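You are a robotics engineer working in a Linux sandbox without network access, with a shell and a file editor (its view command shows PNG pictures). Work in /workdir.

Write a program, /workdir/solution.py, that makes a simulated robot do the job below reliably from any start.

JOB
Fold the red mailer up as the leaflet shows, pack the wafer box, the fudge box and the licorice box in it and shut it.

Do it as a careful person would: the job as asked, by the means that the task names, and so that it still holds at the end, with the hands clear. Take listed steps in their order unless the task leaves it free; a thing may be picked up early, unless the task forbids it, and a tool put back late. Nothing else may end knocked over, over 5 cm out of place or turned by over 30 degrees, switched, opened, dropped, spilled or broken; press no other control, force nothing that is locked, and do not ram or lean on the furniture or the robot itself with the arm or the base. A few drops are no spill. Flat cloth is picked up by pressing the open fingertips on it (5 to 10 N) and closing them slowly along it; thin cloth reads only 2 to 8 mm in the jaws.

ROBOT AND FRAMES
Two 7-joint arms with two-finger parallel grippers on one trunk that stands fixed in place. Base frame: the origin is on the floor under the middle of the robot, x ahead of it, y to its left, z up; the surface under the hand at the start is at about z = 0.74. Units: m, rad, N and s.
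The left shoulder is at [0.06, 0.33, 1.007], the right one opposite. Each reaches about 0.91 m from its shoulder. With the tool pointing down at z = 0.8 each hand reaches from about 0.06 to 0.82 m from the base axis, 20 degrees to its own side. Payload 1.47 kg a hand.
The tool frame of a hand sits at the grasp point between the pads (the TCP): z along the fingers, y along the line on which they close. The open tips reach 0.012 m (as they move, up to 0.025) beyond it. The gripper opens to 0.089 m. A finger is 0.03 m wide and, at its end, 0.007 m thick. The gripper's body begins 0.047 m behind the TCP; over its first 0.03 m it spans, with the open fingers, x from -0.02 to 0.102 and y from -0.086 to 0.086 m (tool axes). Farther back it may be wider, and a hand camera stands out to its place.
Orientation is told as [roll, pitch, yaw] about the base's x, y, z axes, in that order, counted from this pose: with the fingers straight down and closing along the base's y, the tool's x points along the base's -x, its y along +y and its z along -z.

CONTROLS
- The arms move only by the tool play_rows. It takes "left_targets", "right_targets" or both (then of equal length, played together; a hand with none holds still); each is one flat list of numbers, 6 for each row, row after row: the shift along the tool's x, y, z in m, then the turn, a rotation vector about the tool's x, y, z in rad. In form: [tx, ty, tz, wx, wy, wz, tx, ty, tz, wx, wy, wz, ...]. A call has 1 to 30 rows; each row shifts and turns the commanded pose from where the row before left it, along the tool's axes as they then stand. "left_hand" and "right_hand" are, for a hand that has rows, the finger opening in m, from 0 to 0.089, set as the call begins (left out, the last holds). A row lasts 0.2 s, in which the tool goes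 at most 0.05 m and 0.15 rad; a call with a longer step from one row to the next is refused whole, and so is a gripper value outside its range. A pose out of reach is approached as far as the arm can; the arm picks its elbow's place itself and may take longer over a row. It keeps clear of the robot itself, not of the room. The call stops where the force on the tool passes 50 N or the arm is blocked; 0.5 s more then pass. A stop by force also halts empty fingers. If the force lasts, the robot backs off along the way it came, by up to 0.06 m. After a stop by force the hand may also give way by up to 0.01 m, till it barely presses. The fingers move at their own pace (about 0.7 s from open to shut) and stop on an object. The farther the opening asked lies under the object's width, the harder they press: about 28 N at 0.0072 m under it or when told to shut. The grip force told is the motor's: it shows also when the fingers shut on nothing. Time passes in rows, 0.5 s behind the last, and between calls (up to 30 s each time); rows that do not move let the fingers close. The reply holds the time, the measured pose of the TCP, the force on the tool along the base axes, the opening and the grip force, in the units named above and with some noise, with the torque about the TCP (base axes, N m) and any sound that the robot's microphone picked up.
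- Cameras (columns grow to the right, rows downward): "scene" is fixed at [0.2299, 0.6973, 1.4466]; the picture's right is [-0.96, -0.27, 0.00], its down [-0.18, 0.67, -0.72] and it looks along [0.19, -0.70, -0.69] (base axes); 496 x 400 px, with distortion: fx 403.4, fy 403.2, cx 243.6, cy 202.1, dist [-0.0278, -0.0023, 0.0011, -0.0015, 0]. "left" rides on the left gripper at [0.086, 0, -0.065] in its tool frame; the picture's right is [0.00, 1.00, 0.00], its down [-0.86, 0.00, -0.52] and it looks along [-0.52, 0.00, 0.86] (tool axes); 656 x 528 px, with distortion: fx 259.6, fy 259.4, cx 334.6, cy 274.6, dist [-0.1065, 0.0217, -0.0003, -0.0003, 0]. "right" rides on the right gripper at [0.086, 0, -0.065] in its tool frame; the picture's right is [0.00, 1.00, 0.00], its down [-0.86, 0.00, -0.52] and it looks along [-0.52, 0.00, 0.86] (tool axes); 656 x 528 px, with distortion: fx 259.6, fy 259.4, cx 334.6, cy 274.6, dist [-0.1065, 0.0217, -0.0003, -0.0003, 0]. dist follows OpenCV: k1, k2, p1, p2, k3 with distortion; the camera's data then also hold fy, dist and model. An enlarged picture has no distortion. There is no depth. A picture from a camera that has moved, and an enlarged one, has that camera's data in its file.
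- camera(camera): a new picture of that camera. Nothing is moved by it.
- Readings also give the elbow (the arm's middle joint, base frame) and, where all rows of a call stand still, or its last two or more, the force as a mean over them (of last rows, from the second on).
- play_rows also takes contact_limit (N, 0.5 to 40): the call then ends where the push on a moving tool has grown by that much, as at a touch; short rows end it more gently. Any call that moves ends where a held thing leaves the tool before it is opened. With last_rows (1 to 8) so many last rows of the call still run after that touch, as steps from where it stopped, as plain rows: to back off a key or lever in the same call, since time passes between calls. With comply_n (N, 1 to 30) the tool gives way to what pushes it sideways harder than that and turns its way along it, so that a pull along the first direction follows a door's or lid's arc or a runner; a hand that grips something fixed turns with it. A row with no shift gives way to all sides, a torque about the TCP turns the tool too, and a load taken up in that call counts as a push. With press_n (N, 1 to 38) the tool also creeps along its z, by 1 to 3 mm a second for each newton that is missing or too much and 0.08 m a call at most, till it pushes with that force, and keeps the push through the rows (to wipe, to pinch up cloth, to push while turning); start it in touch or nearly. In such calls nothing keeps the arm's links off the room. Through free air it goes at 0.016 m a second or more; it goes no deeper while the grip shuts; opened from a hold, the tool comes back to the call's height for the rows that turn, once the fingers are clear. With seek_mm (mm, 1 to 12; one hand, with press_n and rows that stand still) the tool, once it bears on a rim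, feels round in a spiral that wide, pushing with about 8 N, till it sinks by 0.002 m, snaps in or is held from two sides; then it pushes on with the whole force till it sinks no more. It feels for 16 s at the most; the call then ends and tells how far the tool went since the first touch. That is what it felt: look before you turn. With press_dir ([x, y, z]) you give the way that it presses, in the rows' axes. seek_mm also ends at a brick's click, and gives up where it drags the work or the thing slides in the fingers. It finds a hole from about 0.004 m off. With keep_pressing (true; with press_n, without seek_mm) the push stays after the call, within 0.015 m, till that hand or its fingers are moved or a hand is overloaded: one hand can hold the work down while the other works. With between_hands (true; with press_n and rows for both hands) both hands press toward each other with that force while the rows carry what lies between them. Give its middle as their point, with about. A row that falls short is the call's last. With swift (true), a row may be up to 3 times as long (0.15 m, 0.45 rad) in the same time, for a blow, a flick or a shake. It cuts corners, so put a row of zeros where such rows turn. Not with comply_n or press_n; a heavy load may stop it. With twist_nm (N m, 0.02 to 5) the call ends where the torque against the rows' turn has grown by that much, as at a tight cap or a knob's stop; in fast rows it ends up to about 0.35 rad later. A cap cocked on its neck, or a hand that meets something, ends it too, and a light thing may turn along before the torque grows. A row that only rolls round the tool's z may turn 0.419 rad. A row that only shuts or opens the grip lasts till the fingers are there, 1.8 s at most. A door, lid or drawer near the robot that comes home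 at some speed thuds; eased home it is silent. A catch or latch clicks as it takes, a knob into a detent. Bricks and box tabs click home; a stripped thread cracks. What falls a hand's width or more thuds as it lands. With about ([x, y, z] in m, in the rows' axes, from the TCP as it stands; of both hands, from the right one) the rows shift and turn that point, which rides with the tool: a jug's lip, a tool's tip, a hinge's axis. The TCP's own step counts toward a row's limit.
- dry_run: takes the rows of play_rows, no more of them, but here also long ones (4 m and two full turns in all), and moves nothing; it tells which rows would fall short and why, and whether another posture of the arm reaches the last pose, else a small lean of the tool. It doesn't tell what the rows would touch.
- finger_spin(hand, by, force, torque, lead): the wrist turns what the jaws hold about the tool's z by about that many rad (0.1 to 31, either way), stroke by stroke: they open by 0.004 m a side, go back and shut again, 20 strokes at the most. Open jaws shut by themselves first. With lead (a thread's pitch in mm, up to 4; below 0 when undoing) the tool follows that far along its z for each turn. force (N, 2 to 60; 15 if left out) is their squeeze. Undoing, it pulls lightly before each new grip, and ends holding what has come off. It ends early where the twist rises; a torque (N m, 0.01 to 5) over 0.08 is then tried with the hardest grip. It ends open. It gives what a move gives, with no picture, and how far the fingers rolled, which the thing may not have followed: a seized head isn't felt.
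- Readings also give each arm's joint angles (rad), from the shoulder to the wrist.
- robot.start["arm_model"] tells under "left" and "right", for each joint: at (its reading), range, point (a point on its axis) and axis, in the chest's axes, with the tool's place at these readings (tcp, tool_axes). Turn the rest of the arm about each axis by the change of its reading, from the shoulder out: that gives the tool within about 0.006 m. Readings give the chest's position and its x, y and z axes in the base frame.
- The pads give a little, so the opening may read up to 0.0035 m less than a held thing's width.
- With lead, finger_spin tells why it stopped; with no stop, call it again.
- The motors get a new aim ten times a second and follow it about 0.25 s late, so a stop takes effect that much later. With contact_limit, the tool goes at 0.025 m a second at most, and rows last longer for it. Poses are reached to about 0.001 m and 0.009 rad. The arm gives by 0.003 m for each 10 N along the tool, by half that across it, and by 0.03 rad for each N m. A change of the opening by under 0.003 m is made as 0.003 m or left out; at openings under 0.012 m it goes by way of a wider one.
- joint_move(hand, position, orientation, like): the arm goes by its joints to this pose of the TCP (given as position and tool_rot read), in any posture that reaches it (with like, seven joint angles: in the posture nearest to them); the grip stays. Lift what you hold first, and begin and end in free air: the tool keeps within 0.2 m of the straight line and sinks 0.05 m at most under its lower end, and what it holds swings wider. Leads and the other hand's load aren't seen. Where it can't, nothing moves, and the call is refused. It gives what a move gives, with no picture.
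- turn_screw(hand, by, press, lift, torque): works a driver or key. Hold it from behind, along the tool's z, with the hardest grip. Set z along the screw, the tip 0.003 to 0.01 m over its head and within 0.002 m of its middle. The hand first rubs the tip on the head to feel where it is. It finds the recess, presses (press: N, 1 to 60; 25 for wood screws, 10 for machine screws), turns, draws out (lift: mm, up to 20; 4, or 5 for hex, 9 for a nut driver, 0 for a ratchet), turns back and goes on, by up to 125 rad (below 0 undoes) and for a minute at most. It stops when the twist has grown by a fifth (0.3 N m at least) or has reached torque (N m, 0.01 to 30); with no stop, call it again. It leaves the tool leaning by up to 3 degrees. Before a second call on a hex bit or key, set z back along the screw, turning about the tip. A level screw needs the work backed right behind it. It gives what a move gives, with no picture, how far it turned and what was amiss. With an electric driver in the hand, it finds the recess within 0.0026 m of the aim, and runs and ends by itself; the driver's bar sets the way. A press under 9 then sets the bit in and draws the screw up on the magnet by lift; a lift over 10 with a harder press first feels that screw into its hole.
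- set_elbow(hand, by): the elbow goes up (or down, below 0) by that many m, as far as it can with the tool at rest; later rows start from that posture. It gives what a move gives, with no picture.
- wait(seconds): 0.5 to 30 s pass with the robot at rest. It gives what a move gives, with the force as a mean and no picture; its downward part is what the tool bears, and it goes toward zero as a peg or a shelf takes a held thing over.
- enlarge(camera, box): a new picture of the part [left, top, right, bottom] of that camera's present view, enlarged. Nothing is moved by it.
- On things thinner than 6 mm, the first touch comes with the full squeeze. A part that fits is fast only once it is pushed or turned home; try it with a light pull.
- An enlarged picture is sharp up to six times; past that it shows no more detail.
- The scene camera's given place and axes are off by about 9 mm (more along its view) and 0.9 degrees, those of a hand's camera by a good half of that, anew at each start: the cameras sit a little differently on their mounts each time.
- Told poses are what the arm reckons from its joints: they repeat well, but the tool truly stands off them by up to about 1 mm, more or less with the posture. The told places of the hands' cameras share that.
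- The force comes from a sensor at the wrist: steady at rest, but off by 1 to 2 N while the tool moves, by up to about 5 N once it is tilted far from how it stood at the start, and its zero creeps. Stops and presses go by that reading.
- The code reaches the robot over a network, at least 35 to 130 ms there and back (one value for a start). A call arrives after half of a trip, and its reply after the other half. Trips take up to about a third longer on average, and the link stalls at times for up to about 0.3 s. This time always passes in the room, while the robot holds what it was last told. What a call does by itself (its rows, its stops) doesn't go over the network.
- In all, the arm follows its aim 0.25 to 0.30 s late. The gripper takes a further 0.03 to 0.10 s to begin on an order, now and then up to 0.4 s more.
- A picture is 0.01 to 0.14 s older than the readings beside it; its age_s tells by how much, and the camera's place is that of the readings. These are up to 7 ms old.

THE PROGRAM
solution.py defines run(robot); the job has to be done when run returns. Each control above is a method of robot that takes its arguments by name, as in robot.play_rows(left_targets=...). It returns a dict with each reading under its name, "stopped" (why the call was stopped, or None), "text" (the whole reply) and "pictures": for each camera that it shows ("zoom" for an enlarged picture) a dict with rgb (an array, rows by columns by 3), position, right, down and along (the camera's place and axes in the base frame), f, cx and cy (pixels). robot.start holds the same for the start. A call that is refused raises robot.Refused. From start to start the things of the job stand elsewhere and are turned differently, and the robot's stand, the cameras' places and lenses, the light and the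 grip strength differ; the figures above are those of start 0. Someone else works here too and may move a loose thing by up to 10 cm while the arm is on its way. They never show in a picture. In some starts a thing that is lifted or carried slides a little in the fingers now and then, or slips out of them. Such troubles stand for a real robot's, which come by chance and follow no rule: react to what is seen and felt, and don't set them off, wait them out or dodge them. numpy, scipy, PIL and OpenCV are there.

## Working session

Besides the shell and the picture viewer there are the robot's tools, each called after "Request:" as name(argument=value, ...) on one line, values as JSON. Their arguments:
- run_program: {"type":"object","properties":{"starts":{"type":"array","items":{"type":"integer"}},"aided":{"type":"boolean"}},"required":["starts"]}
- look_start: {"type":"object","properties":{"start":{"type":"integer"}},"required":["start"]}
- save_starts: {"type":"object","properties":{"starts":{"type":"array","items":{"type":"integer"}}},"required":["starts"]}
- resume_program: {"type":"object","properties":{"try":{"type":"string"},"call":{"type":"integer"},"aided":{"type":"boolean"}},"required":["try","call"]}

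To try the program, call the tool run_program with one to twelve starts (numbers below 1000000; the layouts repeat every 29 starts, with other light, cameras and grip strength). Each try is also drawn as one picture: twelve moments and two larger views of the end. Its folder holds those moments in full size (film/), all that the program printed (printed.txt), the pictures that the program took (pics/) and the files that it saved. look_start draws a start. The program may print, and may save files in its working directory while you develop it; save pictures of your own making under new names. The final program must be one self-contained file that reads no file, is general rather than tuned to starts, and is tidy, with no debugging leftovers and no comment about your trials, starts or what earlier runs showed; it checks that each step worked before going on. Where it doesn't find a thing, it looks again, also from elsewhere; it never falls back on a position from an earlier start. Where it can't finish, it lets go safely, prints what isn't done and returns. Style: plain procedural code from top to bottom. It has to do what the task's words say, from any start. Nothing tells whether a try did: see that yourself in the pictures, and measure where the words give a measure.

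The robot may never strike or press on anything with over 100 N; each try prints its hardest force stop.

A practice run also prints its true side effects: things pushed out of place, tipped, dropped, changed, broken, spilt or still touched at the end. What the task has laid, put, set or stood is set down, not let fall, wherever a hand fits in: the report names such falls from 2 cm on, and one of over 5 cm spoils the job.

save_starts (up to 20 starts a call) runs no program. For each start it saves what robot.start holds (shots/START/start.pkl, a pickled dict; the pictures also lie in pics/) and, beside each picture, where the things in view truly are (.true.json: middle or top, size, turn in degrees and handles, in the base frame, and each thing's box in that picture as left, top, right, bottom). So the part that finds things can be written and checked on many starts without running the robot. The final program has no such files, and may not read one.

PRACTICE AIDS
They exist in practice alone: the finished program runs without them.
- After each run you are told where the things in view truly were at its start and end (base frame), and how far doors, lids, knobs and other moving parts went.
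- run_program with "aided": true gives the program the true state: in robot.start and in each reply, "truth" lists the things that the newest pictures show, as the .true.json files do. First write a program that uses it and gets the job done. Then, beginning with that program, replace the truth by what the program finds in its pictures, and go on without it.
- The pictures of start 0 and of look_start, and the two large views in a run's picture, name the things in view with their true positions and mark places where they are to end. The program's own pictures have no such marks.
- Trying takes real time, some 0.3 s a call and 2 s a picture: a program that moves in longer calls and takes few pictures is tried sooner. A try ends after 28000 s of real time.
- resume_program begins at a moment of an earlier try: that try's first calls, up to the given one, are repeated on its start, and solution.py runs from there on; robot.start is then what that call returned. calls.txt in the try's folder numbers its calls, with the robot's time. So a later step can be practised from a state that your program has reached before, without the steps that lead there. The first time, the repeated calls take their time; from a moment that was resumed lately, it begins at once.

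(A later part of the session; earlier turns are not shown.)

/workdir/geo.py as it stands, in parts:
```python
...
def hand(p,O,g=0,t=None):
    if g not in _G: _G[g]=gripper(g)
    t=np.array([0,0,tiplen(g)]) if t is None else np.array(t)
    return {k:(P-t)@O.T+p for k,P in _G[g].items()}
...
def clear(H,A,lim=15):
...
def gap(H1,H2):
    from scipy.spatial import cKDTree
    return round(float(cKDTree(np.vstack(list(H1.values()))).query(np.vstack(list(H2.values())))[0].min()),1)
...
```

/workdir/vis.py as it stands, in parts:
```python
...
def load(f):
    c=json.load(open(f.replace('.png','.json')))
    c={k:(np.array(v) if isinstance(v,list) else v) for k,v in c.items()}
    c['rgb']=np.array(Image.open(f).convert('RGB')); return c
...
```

View /workdir/tmp/leaf.png

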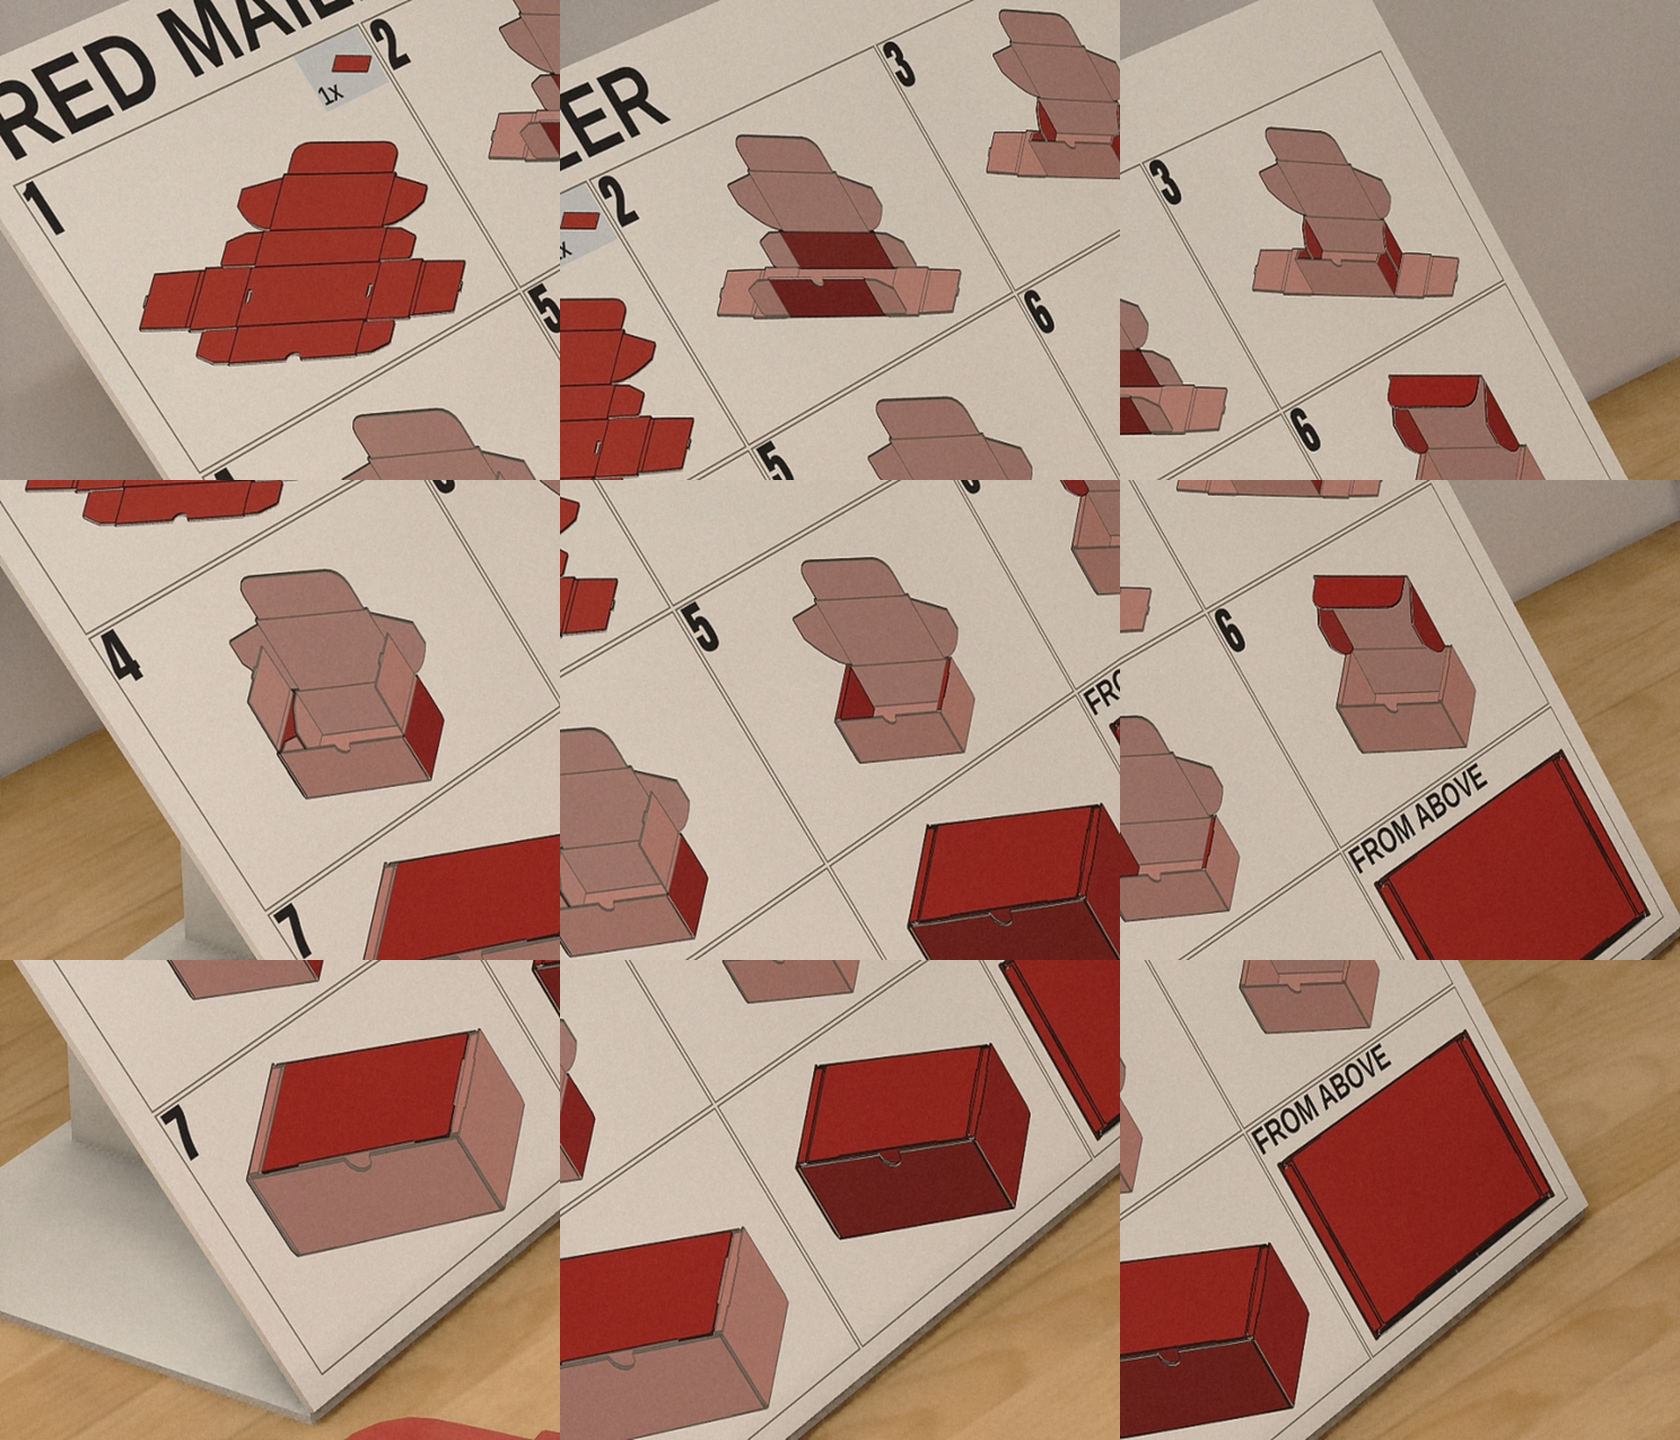

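```bash
cd /workdir; ls shots/4 shots/4/pics 2>/dev/null; python -c "
import json,glob
for f in sorted(glob.glob('shots/4/pics/*scene*.true.json'))+sorted(glob.glob('shots/4/*scene*.true.json')):
    T=json.load(open(f))
    T=T if isinstance(T,list) else T.get('things',T)
    for t in T: print(json.dumps(t)[:330])
"; cat runs/043_start4/calls.txt | head -40 | cut -c1-150
```

```text
shots/4:
pics
start.pkl

shots/4/pics:
000_left.json
000_left.png
000_left.true.json
000_right.json
000_right.png
000_right.true.json
000_scene.json
000_scene.png
000_scene.true.json
{"name": "red mailer", "centre": [0.41, 0.077, 0.741], "size": [0.186, 0.103, 0.003], "yaw": -91.0, "tilt": 0, "foot_top_z": [0.74, 0.743], "box": [237, 180, 303, 262]}
{"name": "wafer box", "centre": [0.384, -0.244, 0.758], "size": [0.095, 0.044, 0.018], "yaw": 83.0, "tilt": 0, "foot_top_z": [0.749, 0.767], "box": [290, 95, 317, 129]}
{"name": "red mailer inside", "top": [0.414, 0.077, 0.743], "size": [0.142, 0.076], "yaw": -91.0}
{"name": "fudge box", "centre": [0.469, -0.247, 0.759], "size": [0.07, 0.044, 0.02], "yaw": 88.0, "tilt": 0, "foot_top_z": [0.749, 0.769], "box": [264, 94, 282, 119]}
{"name": "licorice box", "centre": [0.554, -0.25, 0.758], "size": [0.06, 0.04, 0.018], "yaw": 93.0, "tilt": 0, "foot_top_z": [0.749, 0.767]}
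{"name": "red mailer back wall", "centre": [0.493, 0.075, 0.741], "moves": "turns", "axis": [-0.02, -1.0, 0.0], "pivot": [0.462, 0.076, 0.741], "now": -0.0, "shut_open": [90.0, 0.0], "box": [207, 176, 256, 251]}
{"name": "treat board", "centre": [0.469, -0.247, 0.744], "size": [0.13, 0.27, 0.009], "yaw": 88.0, "tilt": 0, "foot_top_z": [0.74, 0.749], "box": [213, 86, 327, 137]}
{"name": "red mailer left back ear", "centre": [0.495, 0.187, 0.741], "handles": [[0.491, 0.204, 0.741]], "moves": "turns", "axis": [1.0, -0.02, 0.0], "pivot": [0.496, 0.165, 0.741], "now": 0.0, "shut_open": [90.0, 0.0], "box": [205, 244, 236, 271]}
{"name": "red mailer left outer wall", "centre": [0.413, 0.202, 0.741], "moves": "turns", "axis": [1.0, -0.02, 0.0], "pivot": [0.413, 0.17, 0.741], "now": -0.0, "shut_open": [90.0, 0.0], "box": [229, 251, 289, 292]}
{"name": "red mailer lid", "centre": [0.575, 0.073, 0.741], "moves": "turns", "axis": [-0.02, -1.0, 0.0], "pivot": [0.525, 0.074, 0.741], "now": -0.0, "shut_open": [90.0, 0.0], "box": [161, 171, 229, 241]}
{"name": "red mailer front wall", "centre": [0.328, 0.079, 0.741], "moves": "turns", "axis": [0.02, 1.0, 0.0], "pivot": [0.359, 0.078, 0.741], "now": 0.0, "shut_open": [90.0, 0.0], "box": [289, 190, 331, 267]}
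{"name": "red mailer right back ear", "centre": [0.489, -0.038, 0.741], "handles": [[0.485, -0.054, 0.741]], "moves": "turns", "axis": [-1.0, 0.02, 0.0], "pivot": [0.492, -0.015, 0.741], "now": 0.0, "shut_open": [90.0, 0.0], "box": [230, 162, 259, 181]}
{"name": "red mailer right outer wall", "centre": [0.407, -0.048, 0.741], "moves": "turns", "axis": [-1.0, 0.02, 0.0], "pivot": [0.408, -0.016, 0.741], "now": -0.0, "shut_open": [90.0, 0.0], "box": [257, 159, 308, 188]}
{"name": "red mailer left wall top", "centre": [0.414, 0.237, 0.741], "moves": "turns", "axis": [1.0, -0.02, 0.0], "pivot": [0.414, 0.233, 0.741], "now": -0.0, "shut_open": [90.0, 0.0], "box": [229, 280, 281, 293]}
{"name": "red mailer left lid wing", "centre": [0.577, 0.178, 0.741], "handles": [[0.587, 0.201, 0.741]], "moves": "turns", "axis": [1.0, -0.02, 0.0], "pivot": [0.575, 0.155, 0.741], "now": 0.0, "shut_open": [90.0, 0.0], "box": [164, 231, 207, 259]}
{"name": "red mailer left front ear", "centre": [0.331, 0.191, 0.741], "handles": [[0.336, 0.208, 0.741]], "moves": "turns", "axis": [1.0, -0.02, 0.0], "pivot": [0.329, 0.169, 0.741], "now": -0.0, "shut_open": [90.0, 0.0], "box": [286, 261, 320, 287]}
1 0.1 s camera
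2 4.5 s joint_move
3 7.4 s play_rows
4 10.0 s play_rows
5 12.2 s play_rows
6 16.5 s play_rows
7 17.5 s play_rows
8 20.6 s play_rows
9 20.8 s camera
10 25.0 s joint_move
11 29.2 s joint_move
12 31.1 s play_rows
13 33.1 s play_rows
14 35.4 s play_rows
15 35.5 s camera
16 37.6 s play_rows
17 39.6 s play_rows
18 40.4 s play_rows
19 42.8 s play_rows
20 43.6 s play_rows
21 48.9 s play_rows
22 50.0 s play_rows
23 50.1 s camera
24 54.8 s play_rows
25 57.2 s play_rows
26 72.9 s wait
27 76.2 s play_rows
28 82.6 s play_rows
29 82.7 s camera
30 84.4 s play_rows
31 86.1 s play_rows
32 87.1 s play_rows
33 89.7 s play_rows
34 90.5 s play_rows
35 97.0 s play_rows
36 98.4 s play_rows
```

```bash
cd /workdir; cp lib.py lib1.py; cat > lib.py <<'EOF'
import numpy as np, cv2, json, pickle, time
from scipy.spatial.transform import Rotation as Rot
from PIL import Image
np.set_printoptions(precision=2, suppress=True, linewidth=200)
R0 = np.diag([-1.0, 1.0, -1.0])
TIP=24.2; ZT=0.740
L,R_='left','right'
def rot_of(rpy): return Rot.from_euler('xyz', rpy).as_matrix() @ R0
def rpy_of(R): return Rot.from_matrix(R @ R0.T).as_euler('xyz')
def rv(v): return Rot.from_rotvec(v).as_matrix()
def rvec(R): return Rot.from_matrix(R).as_rotvec()
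def cosd(a): return np.cos(np.radians(a))
def sind(a): return np.sin(np.radians(a))
S={}
def init(robot):
    S['robot']=robot; S['st']=robot.start
    if 'left_position' not in S['st']: S['st']=robot.wait(seconds=0.5)
    for h in ('left','right'): S[h]=meas(h)
def meas(h): return np.array(S['st'][h+'_position']), rot_of(S['st'][h+'_tool_rot'])
def rows_for(pose, poses):
    p,R=pose; out=[]
    for q,Q in poses:
        out+=list(R.T@(q-p))+list(rvec(R.T@Q)); p,R=q,Q
    return [float(x) for x in out]
def interp(a,b,n):
    w=rvec(a[1].T@b[1])
    return [(a[0]+(b[0]-a[0])*(i+1)/n, a[1]@rv(w*(i+1)/n)) for i in range(n)]
def extra(r):
    return [l for l in r['text'].split('\n') if not l.startswith(('stops so far','t: ','left_','right_','chest ','left joints allow','right joints allow'))]
def move(h,poses,step=30,turn=0.12,grip=None,**opts):
    fine=[]; cur=S[h]
    for nxt in poses:
        n=int(max(1,np.ceil(np.linalg.norm(nxt[0]-cur[0])*1000/step),np.ceil(np.linalg.norm(rvec(cur[1].T@nxt[1]))/turn)))
        fine+=interp(cur,nxt,n); cur=nxt
    while fine:
        part=fine[:30]; kw=dict(opts); kw[h+'_targets']=rows_for(S[h],part)
        if grip is not None: kw[h+'_hand']=grip/1000
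        r=S['robot'].play_rows(**kw); S['st']=r; S[h]=part[-1]
        e=extra(r)
        if e and not (r['stopped'] and 'as much as was asked' in r['stopped'] and len(e)==1): print('TEXT',' / '.join(e)[:300])
        if r['stopped'] or 'press_n' in opts: S[h]=meas(h)
        elif np.linalg.norm(meas(h)[0]-S[h][0])>0.015 or 'out of reach' in r['text']: raise RuntimeError('SHORT %s %s %s'%(h,(meas(h)[0]-S[h][0])*1000,r[h+'_joint angles']))
        if r['stopped'] and 'left the tool' in r['stopped']:
            k=int(np.argmin([np.linalg.norm(q-S[h][0])+0.2*np.linalg.norm(rvec(Q.T@S[h][1])) for q,Q in part]))
            fine=interp(S[h],fine[k],2)+fine[k+1:]; continue
        if r['stopped']: break
        fine=fine[30:]
    return r
def wait(s=0.5):
    S['st']=S['robot'].wait(seconds=s); return S['st']
def grip(h,g,rows=4): return move(h,[S[h]]*rows,grip=g)
def hold(h,n=20,rows=8,tilt=0.35,**kw):
    e=np.array([0.06,0.33 if h=='left' else -0.33,0])-S[h][0]*[1,1,0]; e=tilt*e/np.linalg.norm(e)+[0,0,-1]; e/=np.linalg.norm(e)
    r=S['robot'].play_rows(**{h+'_targets':[0.]*6*rows},press_n=n,keep_pressing=True,press_dir=[float(x) for x in S[h][1].T@e],**kw); S['st']=r; S[h]=meas(h)
    if extra(r): print('HOLD',extra(r))
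# ---- kinematics (zero pose of the arms)
def chain(h):
    s=1 if h=='right' else -1; y=-0.33*s
    pts=np.array([[.06,y,1.007],[.06,y,1.007],[.06,y,1.3],[.1125,y,1.3],[.035,y,1.6425],[.035,y,1.6425],[-.041,y,1.7395]])
    ax=np.array([[0,0,s],[0,1,0]]*3+[[0,0,s]],float)
    return pts,ax,np.array([-.041,y,1.8893]),np.diag([-1.,-1,1])
def fk(h,q):
    pts,ax,tcp,Rt=chain(h); R=np.eye(3); t=np.zeros(3); P=[];A=[]
    for i in range(7):
        P.append(R@pts[i]+t); A.append(R@ax[i]); Q=rv(ax[i]*q[i]); t=t+R@(pts[i]-Q@pts[i]); R=R@Q
    return np.array(P),np.array(A),R@tcp+t,R@Rt
def ik(h,p,R,q3=0.0):
    s=1 if h=='right' else -1; w=p-R[:,2]*0.247
    q=np.array([s*np.arctan2(w[1]+0.33*s,w[0]-0.06),0.2,q3,2.1,0,0.9,0]); free=[0,1,3,4,5,6]
    Q=fk(h,q)[3]; d=Q.T@R; q[6]=s*np.arctan2(d[1,0]-d[0,1],d[0,0]+d[1,1])
    for k in range(80):
        P,A,t,Q=fk(h,q); e=np.r_[p-t,0.3*rvec(R@Q.T)]
        if np.linalg.norm(e)<1e-4: break
        J=np.vstack([np.cross(A,t-P).T,0.3*A.T])[:,free]
        dq=J.T@np.linalg.solve(J@J.T+4e-4*np.eye(6),e); q[free]+=dq*min(1,0.3/np.abs(dq).max())
    q[6]=(q[6]+np.pi)%(2*np.pi)-np.pi
    return q,np.linalg.norm(e)
def jump(h,pose,q3=0.0):
    q,e=ik(h,*pose,q3)
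    r=S['robot'].joint_move(hand=h,position=[float(x) for x in pose[0]],orientation=[float(x) for x in rpy_of(pose[1])],like=[float(x) for x in np.clip(q,-3.0,3.0)]); S['st']=r; S[h]=meas(h)
    if extra(r) or np.abs(q-r[h+'_joint angles']).max()>0.3: print('JUMP',h,q,r[h+'_joint angles'],extra(r))
# ---- mailer frame, mm
def ori(yaw,lean_u=0,lean_v=0):
    return rv(np.radians([-lean_v,lean_u,0.]))@rv([0,0,np.radians(yaw)])@R0
def tip(u,v,z,O,t=(0,0,TIP)):
    R=S['M']@O
    return (S['o']+(S['M']@np.array([u,v,z])-R@np.array(t))/1000,R)
def tip_now(h,t=(0,0,TIP)):
    p,R=meas(h); return S['M'].T@((p-S['o'])*1000+R@np.array(t))
def force(h): return S['M'].T@np.array(S['st'][h+'_ft_force'])
def shift(h,du=0,dv=0,dz=0): return (S[h][0]+S['M']@np.array([du,dv,dz])/1000,S[h][1])
def tl(g): return (0,0,float(np.interp(g,[0,20,50,65,89],[24.2,25.2,22.8,19.7,12])))
def lead(O,d): return (15.4*np.sign(O[:,0]@np.array(d,float)),0,TIP)
def at(H,d,r,z,O,N): return tip(H[0]+d[0]*r,H[1]+d[1]*r,z,O,N)
def radial(h,H,d,N):
    p=tip_now(h,N); return (p[:2]-H)@d,p[2]
def place_hold(h,u,v,O,n=26,z=3,top=50,g=0):
    c=np.array([[x,y,0] for x in(-15.4,15.4) for y in(-4.7-g/2,4.7+g/2)]); low=-(c@O.T)[:,2].min(); t=tl(g)
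    move(h,[tip(u,v,z+low+top,O,t),tip(u,v,z+low+6,O,t)],grip=g)
    move(h,[tip(u,v,z+low-6,O,t)],step=2,contact_limit=4)
    hold(h,n)
def unhold(h,dz=80):
    move(h,[shift(h,dz=dz)]); S[h]=meas(h)
def first_lift(h,H,d,L,yaw,n=10,top=33,dz=-0.5,rows=16):
    H=np.array(H,float); d=np.array(d,float); O=ori(yaw,-d[0],-d[1]); N=lead(O,[-d[0],-d[1],0])
    move(h,[at(H,d,L+6,40,O,N),at(H,d,L+6,8,O,N)],grip=0)
    move(h,[at(H,d,L+6,-6,O,N)],step=2,contact_limit=2)
    z0=tip_now(h,N)[2]
    move(h,[at(H,d,L+6,z0+0.8,O,N)])
    move(h,[at(H,d,L-8,z0+0.8,O,N)],step=1,contact_limit=3)
    r0,z1=radial(h,H,d,N); move(h,[at(H,d,r0,z0+dz,O,N)])
    e=[float(x) for x in O.T@np.array([-d[0],-d[1],0])]
    move(h,[S[h]]*5+[at(H,d,L*np.cos(a)+r0-L,z0+dz+L*np.sin(a),O,N) for a in np.radians(np.linspace(0,1,rows+1)[1:]**1.3*top)],press_n=n,press_dir=e)
    print('r0 %.1f z0 %.1f'%(r0,z0),end=' '); rep('lifted',h,N); ok=force(h)[:2]@d>3
    move(h,[shift(h,10*d[0],10*d[1],0),at(H,d,L+16,z0+L*np.sin(np.radians(top)),O,N)]); S[h]=meas(h)
    return z0,O,N,ok
def corner_at(th,L,depth):
    a=np.radians(th); rc=L if th<90 else L-depth
    r=rc*np.cos(a)+1.5*np.sin(a); z=1.5+rc*np.sin(a)-1.5*np.cos(a)
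    return r,(z-depth if th<90 else z)
def swing(h,H,d,L,O,N,a0,a1,z0,depth=15):
    H=np.array(H,float); d=np.array(d,float); P=[]
    d0=min(depth,corner_at(a0,L,0)[1]-z0-1)
    for b in np.linspace(a0,a1,int(abs(a1-a0)/6)+2):
        dep=np.interp(b,[45,75],[d0,depth]) if a0<45 else depth
        r,z=corner_at(b,L,dep)
        P.append(at(H,d,r-np.interp(b,[20,70],[4,1.5]),z,O,N))
    r,z=corner_at(a0,L,d0 if a0<45 else depth)
    move(h,[at(H,d,r+8,max(z,tip_now(h,N)[2]),O,N),at(H,d,r+8,z,O,N)]+P)
# ---- truth aids
SHORTN=lambda k:k.replace('left ','L').replace('right ','R').replace(' wall','').replace('wall ','').replace(' ','').replace('frontear','fe').replace('backear','be').replace('lidwing','w').replace('tuckflap','tuck')
def truth(r=None):
    return {t['name'].replace('red mailer ',''):t for t in (r or S['st']).get('truth',[])}
def angles(r=None): return {SHORTN(k):t['now'] for k,t in truth(r).items() if 'now' in t}
def snap(cam='scene'):
    r=S['robot'].camera(camera=cam); S['pic']=r; S['st']['truth']=r.get('truth',[]); return r
def frame_from_truth():
    T=truth(); m=T['red mailer']; c=np.array(m['centre']); a=np.radians(m['yaw']+90); num=0; den=0
    R=rv([0,0,a])
    for k,(u,v) in {'front wall':(-51.5,0),'back wall':(51.5,0),'left outer wall':(0,93.4),'right outer wall':(0,-93.4)}.items():
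        if k in T:
            d=R.T@(np.array(T[k]['pivot'])-c)*1000; num+=u*d[1]-v*d[0]; den+=u*u+v*v
    a+=num/(den+12000)
    S['o']=np.array([c[0],c[1],ZT]); S['M']=rv([0,0,a]); print('frame %.3f %.3f %.1f'%(c[0],c[1],np.degrees(a)))
def locate():
    snap('scene'); frame_from_truth()
def rep(tag,h,t=(0,0,TIP)):
    A=angles(); m=truth().get('red mailer')
    mm=(S['M'].T@(np.array(m['centre'])-S['o'])*1000).round(0) if m else None
    print(tag,tip_now(h,t).round(0),'F',force(h).round(1),' '.join('%s=%.0f'%(k,v) for k,v in sorted(A.items()) if abs(v)>0.9),mm,m and (m['yaw'],m['tilt']))
def endpos():
    A=angles(); a=np.radians(np.cumsum([A.get('back',0),A.get('lid',0),A.get('tuck',0)]))
    L=np.array([63.1,100,55.6]); return 51.5+L@np.cos(a),1.5+L@np.sin(a),a[-1]
EOF
cat > e1.py <<'EOF'
def sweep(v,H,O,N,z0,angs,inter,log=True):
    ue,ze,_=endpos(); print('end %.0f %.0f'%(ue,ze))
    move('left',[tip(ue+12,v,max(tip_now(L,N)[2],ze),O,N),tip(ue+10,v,z0+max(1.5,ze-20),O,N)])
    move('left',[tip(ue-15,v,z0+max(1.5,ze-20),O,N)],step=1,contact_limit=1.5)
    u0=tip_now('left',N)[0]; r=np.hypot(u0-H,ze); a0=np.degrees(np.arctan2(ze,u0-H))
    back=[]
    for th in angs:
        if th<a0: continue
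        P=[]
        for b in np.linspace(a0,th,6)[1:]:
            rr=r-np.interp(b,*inter); dz=np.interp(b,[0,30,60,90,140],[min(20,ze-z0-1.5)]*2+[20,20,0])
            P.append(tip(H+rr*cosd(b),v,rr*sind(b)-dz,O,N))
        move('left',P,step=12); a0=th; back=P[::-1]+back
        if th>=angs[-2]: rep('th%d'%th,'left',N)
    return back
def run(robot):
    init(robot); locate()
    O=ori(0,-1,0); N=lead(O,(-1,0,0)); jump('left',tip(150,150,200,O,N))
    Oh=ori(0,-20,0); jump('right',tip(-80,-60,120,Oh))
    place_hold('right',-72,0,Oh,g=50); move('left',[tip(270,0,100,O,N)],grip=0); locate()
    z0,O,N,ok=first_lift('left',(114.6,0),(1,0),155.6,0,n=12,top=40,rows=24)
    if not ok: return
    back=sweep(0,-51.5,O,N,z0,(8,15,25,35,45,54,66),([0,8,15,30,45],[2,5,9,13,14]))
    move('left',back[:-10]); move('left',[shift('left',du=25),tip(285,0,150,O,N),tip(200,150,150,O,N)]); snap('scene'); rep('released','left',N)
    unhold('right',60); move('right',[shift('right',dv=-100,dz=40)])
    Oh=ori(180,10,-35); jump('right',tip(10,-100,120,Oh))
    place_hold('right',15,-25,Oh,26)
    O=ori(180,1,0); N=lead(O,(1,0,0)); jump('left',tip(-130,80,120,O,N)); locate()
    if angles()['front']<5: return
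    H=np.array((-51.5,45)); d=(-1,0)
    swing('left',H,d,63,O,N,angles()['front'],90,z0)
    P=[]
    for b in np.linspace(90,140,10)[1:]:
        Ob=ori(180,-(b-90)*0.5,0); P.append(at(H,d,*corner_at(b,63,15),Ob,N))
    move('left',P); rep('front',"left",N); wait(15)
    move('left',P[::-1]+[at(H,d,25,52,O,N),at(H,d,30,120,O,N),tip(-80,200,140,O,N)]); rep('front rest',"left",N)
    O=ori(0,-1,0); N=lead(O,(-1,0,0))
    jump('left',tip(150,200,150,O,N)); move('left',[tip(285,0,100,O,N)],grip=0); locate()
    sweep(-10,51.5,O,N,z0,(8,15,30,50,70),([0,15,30,45],[2,5,7,7]))
    move('left',[shift('left',du=30),shift('left',du=100,dz=30)]); rep('released','left',N)
    unhold('right',60); Oh=ori(90,0,-10)
    move('right',[shift(R_,dv=-150,dz=30)]); jump(R_,tip(0,-200,120,ori(-270,0,-10))); place_hold('right',0,-195,Oh,26,g=50); locate(); print(S['st']['right_joint angles'])
    sweep(-30,51.5,O,N,z0,(50,70,90,115,135,148),([0,45,90,140],[2,4,4,25]))
    wait(15); print(S['st']['left_joint angles'])
    move('left',[shift('left',dz=60),shift('left',du=100,dz=150)]); snap('scene'); rep('released','left',N)
EOF
cat lib.py e1.py > solution.py; python - <<'EOF'
import sys; sys.path.insert(0,'/workdir')
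from lib import *
S['o']=np.array([.433,.141,.74]); S['M']=np.eye(3)
for nm,h,p in [('fronthold',R_,tip(-72,0,8,ori(0,-20,0))),('side90',R_,tip(0,-195,8,ori(90,0,-10))),('side-90',R_,tip(0,-195,8,ori(-90,0,-25))),('Lear',L,tip(50,125,22,ori(90,0,55))),('Rear',R_,tip(50,-125,22,ori(-90,0,-55))),('Lear2',L,tip(-50,125,22,ori(90,0,55))),('Rear2',R_,tip(-50,-125,22,ori(-90,0,-55)))]:
    print(nm,*ik(h,*p))
EOF
```

```text
fronthold [ 1.08  0.5   0.    2.02 -0.63  0.54 -1.53] 6.055639409759071e-06
side90 [0.61 0.28 0.   2.36 0.35 0.43 1.86] 1.7544499093753112e-05
side-90 [ 0.55  0.28  0.    2.39  1.03  0.43 -1.95] 2.7976462538458277e-05
Lear [-0.3   0.48  0.    2.2   1.03  1.16 -2.65] 7.974296525553275e-05
Rear [ 0.4   0.5   0.    2.16  1.6   0.86 -2.55] 6.244105357603575e-05
Lear2 [-0.38  0.28  0.    2.52  1.02  1.11 -2.79] 7.824691652207236e-05
Rear2 [ 0.51  0.32  0.    2.46  1.81  0.83 -2.72] 1.7845588632979574e-05
```

Request:
resume_program(try="017_start4", call=8, aided=true)

```text
start 4: the program crashed; ended at 153 s after 51 calls; force stops 0; side effects: none; picture: runs/046_start4/film.png
truly, at the start (base frame, m): red mailer middle [0.41, 0.077, 0.741], turned -91.0 degrees; wafer box middle [0.384, -0.244, 0.758], turned 83.0 degrees; red mailer inside top [0.414, 0.077, 0.743], turned -91.0 degrees; fudge box middle [0.469, -0.247, 0.759], turned 88.0 degrees; licorice box middle [0.554, -0.25, 0.758], turned 93.0 degrees; red mailer back wall middle [0.493, 0.075, 0.741], turned to -0.0 degrees (shut 90.0, open 0.0); treat board middle [0.469, -0.247, 0.744], turned 88.0 degrees; red mailer left back ear middle [0.495, 0.187, 0.741], turned to 0.0 degrees (shut 90.0, open 0.0); red mailer left outer wall middle [0.413, 0.202, 0.741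], turned to -0.0 degrees (shut 90.0, open 0.0); red mailer lid middle [0.575, 0.073, 0.741], turned to -0.0 degrees (shut 90.0, open 0.0); red mailer front wall middle [0.328, 0.079, 0.741], turned to 0.0 degrees (shut 90.0, open 0.0); red mailer right back ear middle [0.489, -0.038, 0.741], turned to 0.0 degrees (shut 90.0, open 0.0); red mailer right outer wall middle [0.407, -0.048, 0.741], turned to -0.0 degrees (shut 90.0, open 0.0); red mailer left wall top middle [0.414, 0.237, 0.741], turned to -0.0 degrees (shut 90.0, open 0.0); red mailer left lid wing middle [0.577, 0.178, 0.741], turned to 0.0 degrees (shut 90.0, open 0.0); red mailer left front ear middle [0.331, 0.191, 0.741], turned to -0.0 degrees (shut 90.0, open 0.0)
truly, at the end (base frame, m): red mailer middle [0.427, 0.133, 0.745], turned -93.0 degrees; wafer box middle [0.384, -0.244, 0.758], turned 83.0 degrees; red mailer inside top [0.431, 0.133, 0.747], turned -93.0 degrees; fudge box middle [0.469, -0.247, 0.759], turned 88.0 degrees; licorice box middle [0.554, -0.25, 0.758], turned 93.0 degrees; red mailer front wall middle [0.373, 0.135, 0.78], turned to 81.1 degrees (shut 90.0, open 0.0); red mailer back wall middle [0.51, 0.129, 0.742], turned to 4.2 degrees (shut 90.0, open 0.0); red mailer right outer wall middle [0.421, 0.008, 0.745], turned to 0.0 degrees (shut 90.0, open 0.0); red mailer right front ear middle [0.368, 0.023, 0.779], turned to -1.3 degrees (shut 90.0, open 0.0); red mailer right back ear middle [0.503, 0.017, 0.742], turned to 0.0 degrees (shut 90.0, open 0.0); red mailer right wall top middle [0.42, -0.027, 0.745], turned to -0.0 degrees (shut 90.0, open 0.0); red mailer lid middle [0.59, 0.125, 0.753], turned to 12.8 degrees (shut 90.0, open 0.0); red mailer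 right lid wing middle [0.585, 0.02, 0.753], turned to 0.5 degrees (shut 90.0, open 0.0); red mailer left front ear middle [0.378, 0.248, 0.779], turned to -1.3 degrees (shut 90.0, open 0.0); red mailer right inner wall middle [0.418, -0.061, 0.745], turned to -0.0 degrees (shut 90.0, open 0.0); red mailer left back ear middle [0.514, 0.241, 0.742], turned to 0.0 degrees (shut 90.0, open 0.0)
truly, parts that move: red mailer back wall turns from 90 (shut) to 0 (open) degrees: -0 at the start, -1 to 19.8 on the way, 4.2 at the end; red mailer left back ear turns from 90 (shut) to 0 (open) degrees: 0 at the start, 0 to 0 on the way, 0 at the end; red mailer left outer wall turns from 90 (shut) to 0 (open) degrees: -0 at the start, -0 to 2.9 on the way, 0 at the end; red mailer lid turns from 90 (shut) to 0 (open) degrees: -0 at the start, -0 to 38.4 on the way, 12.8 at the end; red mailer front wall turns from 90 (shut) to 0 (open) degrees: 0 at the start, 0 to 136.7 on the way, 81.1 at the end; red mailer right back ear turns from 90 (shut) to 0 (open) degrees: 0 at the start, 0 to 0 on the way, 0 at the end; red mailer right outer wall turns from 90 (shut) to 0 (open) degrees: -0 at the start, -0 to 3 on the way, 0 at the end; red mailer left wall top turns from 90 (shut) to 0 (open) degrees: -0 at the start, -0 to -0 on the way, -0 at the end
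frame 0.433 0.141 -2.8
frame 0.433 0.141 -2.8
r0 156.3 z0 0.3 lifted [238.   3. 103.] F [6.  1.1 2.9] back=7 lid=27 tuck=8 [-0.  1.  1.] (-92.0, 0)
end 270 13
th54 [130.   1. 231.] F [1.3 0.7 0.5] Louter=3 Router=3 back=17 front=27 lid=28 tuck=5 [-6.  1. 25.] (-92.0, 27)
th66 [ 74.   0. 261.] F [ 1.  -0.3  0.5] Louter=3 Router=3 back=19 front=36 lid=30 tuck=5 [-11.   1.  32.] (-92.0, 37)
released [199. 150. 149.] F [-0.1 -0.   0.2] Louter=1 Router=1 back=5 front=6 tuck=1 [-1.  1.  7.] (-92.0, 6)
TEXT stopped in row 3 (right hand): the held thing left the tool; the commanded pose is now the measured one
frame 0.430 0.136 -1.9
front [-16.  44.  36.] F [-4.1  1.6  5.8] Lfe=-2 Rfe=-2 back=3 front=136 lid=12 [1. 0. 1.] (-92.0, 0)
front rest [-80. 200. 141.] F [-0.7  0.3  0. ] Rfe=-1 back=3 front=81 lid=12 [1. 0. 1.] (-92.0, 0)
frame 0.431 0.136 -2.2
end 264 47
th50 [188. -10. 142.] F [ 1.3 -0.3 -0.6] Rfe=-1 Rw=-2 back=20 front=81 lid=38 tuck=8 [0. 0. 1.] (-92.0, 0)
th70 [123. -10. 180.] F [-0.6  0.3  0.1] Rfe=-1 back=4 front=81 lid=13 [0. 0. 1.] (-92.0, 0)
released [223. -10. 209.] F [-0.3 -0.   0.2] Rfe=-1 back=4 front=81 lid=13 [0. 0. 1.] (-92.0, 0)
Traceback (most recent call last):
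  File "solution.py", line 194, in run
    unhold('right',60); Oh=ori(90,0,-10)
    ~~~~~~^^^^^^^^^^^^
  File "solution.py", line 103, in unhold
    move(h,[shift(h,dz=dz)]); S[h]=meas(h)
    ~~~~^^^^^^^^^^^^^^^^^^^^
  File "solution.py", line 42, in move
    elif np.linalg.norm(meas(h)[0]-S[h][0])>0.015 or 'out of reach' in r['text']: raise RuntimeError('SHORT %s %s %s'%(h,(meas(h)[0]-S[h][0])*1000,r[h+'_joint angles']))
                                                                                  ^^^^^^^^^^^^^^^^^^^^^^^^^^^^^^^^^^^^^^^^^^^^^^^^^^^^^^^^^^^^^^^^^^^^^^^^^^^^^^^^^^^^^^^
RuntimeError: SHORT right [ -3.9  -3.  -20.7] [0.593, 0.478, 0.122, 2.007, 1.018, 0.604, -0.105]
```

```bash
cd /workdir
ls runs | tr '\n' ' '; for r in 025 026 027 028; do echo == $r; cut -c1-200 runs/${r}_*/printed.txt | tail -22; done
```

```text
003_start0 004_start8 005_start4 006_start4 007_start4 008_start4 009_start4 010_start4 011_start4 012_start4 013_start6 014_start6 015_start4 016_start4 017_start4 018_start4 019_start4 020_start4 021_start4 022_start4 023_start4 024_start4 025_start4 026_start4 027_start4 028_start4 029_start4 030_start4 031_start4 032_start4 033_start4 034_start4 035_start4 036_start4 037_start4 038_start4 039_start4 040_start4 041_start4 042_start4 043_start4 044_start4 045_start4 046_start4 == 025
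frame [0.433 0.141 0.74 ] -2.8
  pre 59.3 55.3 [ 7.7 -1.  -0.1] [59.3  0.4]
lifted [263.2  15.3  33.5] FL [ 5.8 -0.7 -0.4] FR [-7.4 -7.9 27.5] tuckflap=36.1 [3. 2. 2.] (-92.0, 0)
released [279.6  15.4  31.6] FL [-0.4  0.2 -0.1] FR [-7.8 -8.2 28.1] tuckflap=12.7 [3. 2. 2.] (-92.0, 0)
TEXT stopped in row 3 (right hand): the held thing left the tool; the commanded pose is now the measured one
268.8397206433896 13.723448962017764
touch2 [272.2  25.3   1.2] FL [0.8 0.4 0.8] FR [-4.2 -8.2 24.8] tuckflap=13.1 [3. 3. 1.] (-93.0, 0)
th3 [271.9  25.4   2.5] FL [5.2 0.6 0.9] FR [-4.4 -8.4 25. ] tuckflap=14.4 [3. 3. 1.] (-93.0, 0)
th15 [262.9  25.3  43.6] FL [3.2 0.7 0. ] FR [-4.4 -8.3 24.8] back=4.8 lid=6.3 tuckflap=21.8 [3. 3. 1.] (-93.0, 0)
th30 [240.2  24.5  96.1] FL [1.9 0.7 0.1] FR [-3.8 -8.2 24.6] back=14.5 lid=13.1 tuckflap=23.3 [3. 3. 1.] (-93.0, 0)
th50 [193.   24.7 155.2] FL [ 2.  -0.   0.7] FR [-4.1 -8.3 24.7] back=33.5 lid=14.1 tuckflap=24 [3. 3. 1.] (-93.0, 0)
th70 [126.7  24.9 189.3] FL [1.5 0.1 1.3] FR [-3.9 -8.  24.6] back=54.2 lid=14.2 tuckflap=24.2 [3. 3. 1.] (-93.0, 0)
th90 [ 52.3  24.6 198.7] FL [0.7 0.7 0.9] FR [-3.6 -7.7 24.4] back=79.5 lid=11.3 tuckflap=19.7 [3. 3. 1.] (-93.0, 0)
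th105 [ -4.9  25.1 191.1] FL [0.5 0.2 0.4] FR [-3.5 -7.8 24.2] back=97.2 lid=10 tuckflap=18.9 [3. 3. 1.] (-93.0, 0)
th114 [-37.1  24.7 179.8] FL [ 0.3 -0.2  0.7] FR [-3.7 -7.7 24. ] back=107.3 lid=9.4 tuckflap=18.6 [3. 3. 1.] (-93.0, 0)
released [ 93.  25. 220.] FL [-0.5  0.3  0. ] FR [-3.9 -8.  24.5] back=48.7 tuckflap=14.7 [3. 3. 1.] (-93.0, 0)
10s [ 92.6  24.9 219.8] FL [-0.6  0.1  0.2] FR [-3.3 -7.2 24. ] back=48.7 tuckflap=14.7 [3. 3. 1.] (-93.0, 0)
== 026
frame [0.433 0.141 0.74 ] -2.8
  pre 61.8 57.8 [-6.   0.1  5.8] [60.7  0. ]
  pre 61.8 54.5 [-9.5  0.6  7.9] [59.6  0.1]
lifted [-98.6  44.8  33.9] FL [-0.4  0.1 -0.2] FR [-3.9 -4.4 28.5]  [4. 2. 1.] (-94.0, 0)
released [-124.7   45.2   36. ] FL [-0.3  0.3  0. ] FR [-3.9 -4.1 28.1]  [4. 2. 1.] (-94.0, 0)
== 027
frame [0.433 0.141 0.74 ] -2.8
  pre 62.1 58.1 0.5 [-5.7 -0.7  2.7] 61.7 0.3
  pre 62.1 54.1 1.4 [-10.    1.1   4.1] 60.0 0.1
  pre 62.1 52.7 2.8 [-9.2  3.   1.8] 59.0 0.2
  pre 62.1 50.8 3.3 [-8.8  3.   0. ] 57.9 0.6
  pre 62.1 48.6 2.6 [-11.7   3.6   3.3] 56.4 -0.0
  pre 62.1 48.4 3.7 [-10.4   4.    0.4] 56.2 -0.0
lifted [-92.   45.1  36.5] FL [-0.5  0.2 -0.2] FR [-0.9 -2.2 31.3]  [6. 1. 1.] (-95.0, 0)
released [-124.1   44.8   36.6] FL [-0.3  0.5  0.2] FR [-0.5 -2.4 30.6]  [6. 1. 1.] (-95.0, 0)
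== 028
TEXT stops so far: 2, the hardest at 72 N
90 0 reached 10.1 [-0.4  0.4  0. ] rest 10.1 10.1
TEXT stops so far: 2, the hardest at 72 N
TEXT stops so far: 2, the hardest at 72 N
90 30 reached 10.1 [-0.6  0.3  0. ] rest 10.1 10.1
TEXT stops so far: 2, the hardest at 72 N
TEXT stops so far: 2, the hardest at 72 N
120 0 reached 10.7 [-0.6  0.4  0.2] rest 10.7 10.7
TEXT stops so far: 2, the hardest at 72 N
TEXT stops so far: 3, the hardest at 80 N / stopped in row 15 (left hand): the force on the tool passed its limit at 80 N (the readings are from after the stop); the commanded pose is now the measured
140 0 reached 10.7 [-0.5  0.2  0.2] rest 10.7 10.7
TEXT stops so far: 3, the hardest at 80 N
TEXT stops so far: 4, the hardest at 80 N / stopped in row 17 (left hand): the force on the tool passed its limit at 70 N (the readings are from after the stop); the commanded pose is now the measured
160 0 reached 10.7 [-0.4  0.3  0.1] rest 10.7 10.7
TEXT stops so far: 4, the hardest at 80 N
TEXT stops so far: 4, the hardest at 80 N
TEXT stops so far: 4, the hardest at 80 N
175 0 reached 11.0 [-0.5  0.4 -0.1] rest 11.0 11.0
TEXT stops so far: 4, the hardest at 80 N
TEXT stops so far: 4, the hardest at 80 N
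TEXT stops so far: 4, the hardest at 80 N
175 20 reached 11.0 [-0.6  0.1  0. ] rest 11.0 11.0
```

```bash
cd /workdir; sed -n '/^def run/,$p' runs/025_start4/solution.py | head -20; cat > /tmp/g1.py <<'EOF'
import sys; sys.path.insert(0,'/workdir')
from geo import *
import lib
lib.S['M']=np.eye(3)
for x0 in (0.37,0.47):
  lib.S['o']=np.array([x0,.16,.74])
  for nm,p,O,g in [('a',(175,-15,8),ori(0,-20,-30),0),('b',(165,0,8),ori(0,-35,0),50),('c',(170,-10,12),ori(-90,0,-35),0),('d',(165,-10,8),ori(0,0,-40),0),('e',(165,0,14),ori(180,-35,0),50),('f',(160,0,10),ori(0,-25,0),50)]:
    H=hand(np.array(p),O,g)
    print(nm,[gap(H,hand(np.array([u,0,z]),ori(0,-1,0),0)) for u,z in ((285,0),(272,36))],clear(H,{},8),lib.ik('right',*lib.tip(*p,O))[0])
EOF
python /tmp/g1.py
```

```text
def run(robot):
    init(robot); snap('scene'); frame_from_truth()
    O=ori(0,-1,0); N=lead(O,(-1,0,0)); jump('left',tip(100,20,200,O,N)); move('left',[tip(270,20,100,O,N)],grip=0)
    Oh=lean_x(35,30); jump('right',tip(100,-25,150,Oh))
    place_hold('right',175,-25,Oh,50,28); snap('left')
    z0,O,N=first_lift('left',(214.5,15),(1,0),55.6,0)
    move('right',[shift('right',dz=60)])
    place_hold('right',-20,-25,Oh,50,25); snap('left')
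    ue,ze,_=endpos(); print(ue,ze)
    if ze<6: return
    move('left',[tip(ue+8,25,z0+1.5,O,N)])
    move('left',[tip(ue-10,25,z0+1.5,O,N)],step=1,contact_limit=2); rep('touch2','left',N)
    u0=tip_now('left',N)[0]; r=np.hypot(u0-51.5,ze); a0=np.degrees(np.arctan2(ze,u0-51.5))
    for th in (a0+.1,15,30,50,70,90,105,114):
        P=[]
        for b in np.linspace(a0,th,6)[1:]:
            rr=r-np.interp(b,[0,15,30,45],[2.5,3.5,4,2]); dz=np.interp(b,[0,45,90,115],[ze-z0-1.5,ze-z0-1.5,20,20])
            P.append(tip(51.5+rr*np.cos(np.radians(b)),25,rr*np.sin(np.radians(b))-dz,O,N))
        move('left',P,step=12); a0=th
        if th in (50,114): snap('scene')
a [13.1, 20.3] {'pad-lid': 0.0, 'pad-table': 0.0} [0.85 0.73 0.   1.77 1.35 0.08 2.67]
b [29.1, 18.3] {'pad-lid': 0.0, 'pad-table': -0.8} [ 0.9   0.78  0.    1.63 -1.01  0.56 -1.41]
c [15.6, 0.5] {'pad-lid': 0.2, 'pad-table': 3.2} [ 0.69  0.75  0.    1.66  1.02  0.55 -1.73]
d [4.5, 18.6] {'pad-lid': 1.1, 'pad-table': 4.1} [0.68 0.75 0.   1.69 1.22 0.56 2.79]
e [17.5, 0.4] {'pad-lid': 2.2, 'pad-table': 5.2} [ 0.9   0.76  0.    1.64 -1.    0.57  1.72]
f [21.0, 1.9] {'pad-lid': 0.5, 'pad-table': 3.5} [ 0.88  0.78  0.    1.59 -0.63  0.58 -1.76]
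a [13.1, 20.3] {'pad-lid': 0.0, 'pad-table': 0.0} [0.7  0.91 0.   1.48 0.87 0.22 3.03]
b [29.1, 18.3] {'pad-lid': 0.0, 'pad-table': -0.8} [ 0.79  0.98  0.    1.29 -0.84  0.58 -1.7 ]
c [15.6, 0.5] {'pad-lid': 0.2, 'pad-table': 3.2} [ 0.57  1.02  0.    1.19  0.8   0.74 -1.55]
d [4.5, 18.6] {'pad-lid': 1.1, 'pad-table': 4.1} [0.56 1.01 0.   1.25 0.97 0.72 3.  ]
e [17.5, 0.4] {'pad-lid': 2.2, 'pad-table': 5.2} [ 0.79  0.97  0.    1.3  -0.83  0.58  1.43]
f [21.0, 1.9] {'pad-lid': 0.5, 'pad-table': 3.5} [ 0.78  1.01  0.    1.19 -0.49  0.69 -2.02]
```

```bash
cd /workdir; python - <<'EOF'
import re
s=open('lib.py').read()
s=s.replace("def move(h,poses,step=30,turn=0.12,grip=None,**opts):","def move(h,poses,step=30,turn=0.12,grip=None,slack=0.015,**opts):").replace("S[h][0])>0.015 or","S[h][0])>slack or")
s=s.replace("move(h,[shift(h,dz=dz)]); S[h]=meas(h)","move(h,[shift(h,dz=dz)],slack=0.04); S[h]=meas(h)")
s=s.replace("        e=extra(r)\n","        e=[l for l in extra(r) if 'left the tool' not in l]\n")
open('lib.py','w').write(s)
EOF
cat > e1.py <<'EOF'
def sweep(v,H,O,N,z0,angs,inter):
    ue,ze,_=endpos(); print('end %.0f %.0f'%(ue,ze))
    move('left',[tip(ue+12,v,max(tip_now(L,N)[2],ze),O,N),tip(ue+10,v,z0+max(1.5,ze-20),O,N)])
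    move('left',[tip(ue-15,v,z0+max(1.5,ze-20),O,N)],step=1,contact_limit=1.5)
    u0=tip_now('left',N)[0]; r=np.hypot(u0-H,ze); a0=np.degrees(np.arctan2(ze,u0-H))
    back=[]
    for th in angs:
        if th<a0: continue
        P=[]
        for b in np.linspace(a0,th,6)[1:]:
            rr=r-np.interp(b,*inter); dz=np.interp(b,[0,30,60,90,140],[min(20,ze-z0-1.5)]*2+[20,20,0])
            P.append(tip(H+rr*cosd(b),v,rr*sind(b)-dz,O,N))
        move('left',P,step=12); a0=th; back=P[::-1]+back
        rep('th%d'%th,'left',N)
    return back
def run(robot):
    init(robot); locate()
    O=ori(0,-1,0); N=lead(O,(-1,0,0)); jump('left',tip(250,150,200,O,N))
    Oh=ori(0,-35,0); jump('right',tip(100,-60,120,Oh))
    place_hold('right',170,0,Oh,g=50); move('left',[tip(280,15,100,O,N)],grip=0); locate()
    for k in range(3):
        z0,O,N,ok=first_lift('left',(214.5,15),(1,0),55.6,0,n=11,top=38,rows=16)
        if ok: break
    else: return
    unhold(R_,60); Oh=ori(0,-20,0); move(R_,[tip(-72,0,60,Oh)]); place_hold('right',-72,0,Oh,g=50); locate()
    back=sweep(0,-51.5,O,N,z0,(8,25,45,54,62),([0,8,15,30,45],[2,3.5,5,7,7]))
    move('left',back[:-10]); move('left',[shift('left',du=25),tip(285,0,150,O,N),tip(200,150,150,O,N)]); snap('scene'); rep('released','left',N)
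    unhold('right',60); move('right',[shift('right',dv=-100,dz=40)])
    Oh=ori(180,10,-35); jump('right',tip(10,-100,120,Oh))
    place_hold('right',15,-25,Oh,26)
    O=ori(180,1,0); N=lead(O,(1,0,0)); jump('left',tip(-130,80,120,O,N)); locate(); print(angles()['front'])
    if angles()['front']<5: return
    H=np.array((-51.5,45)); d=(-1,0)
    swing('left',H,d,63,O,N,angles()['front'],90,z0)
    P=[]
    for b in np.linspace(90,144,10)[1:]:
        Ob=ori(180,-(b-90)*0.5,0); P.append(at(H,d,*corner_at(b,63,15),Ob,N))
    move('left',P); rep('front',"left",N); wait(20)
    move('left',P[::-1]+[at(H,d,25,52,O,N),at(H,d,30,120,O,N),tip(-80,200,140,O,N)]); rep('front rest',"left",N)
    O=ori(0,-1,0); N=lead(O,(-1,0,0))
    jump('left',tip(150,200,150,O,N)); move('left',[tip(285,0,100,O,N)],grip=0)
    unhold('right',90); Oh=ori(90,0,-10)
    move('right',[shift(R_,dv=-150,dz=30)]); jump(R_,tip(0,-200,120,Oh)); place_hold('right',0,-195,Oh,26,g=50); locate()
    sweep(-45,51.5,O,N,z0,(8,30,50,90,115,135,146),([0,15,30,45,90,140],[2,3,4,2,4,25]))
    wait(20); print(S['st']['left_joint angles'])
    move('left',[shift('left',dz=60),shift('left',du=100,dz=150)]); snap('scene'); rep('released','left',N)
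EOF
cat lib.py e1.py > solution.py
```

```text
(no output)
```

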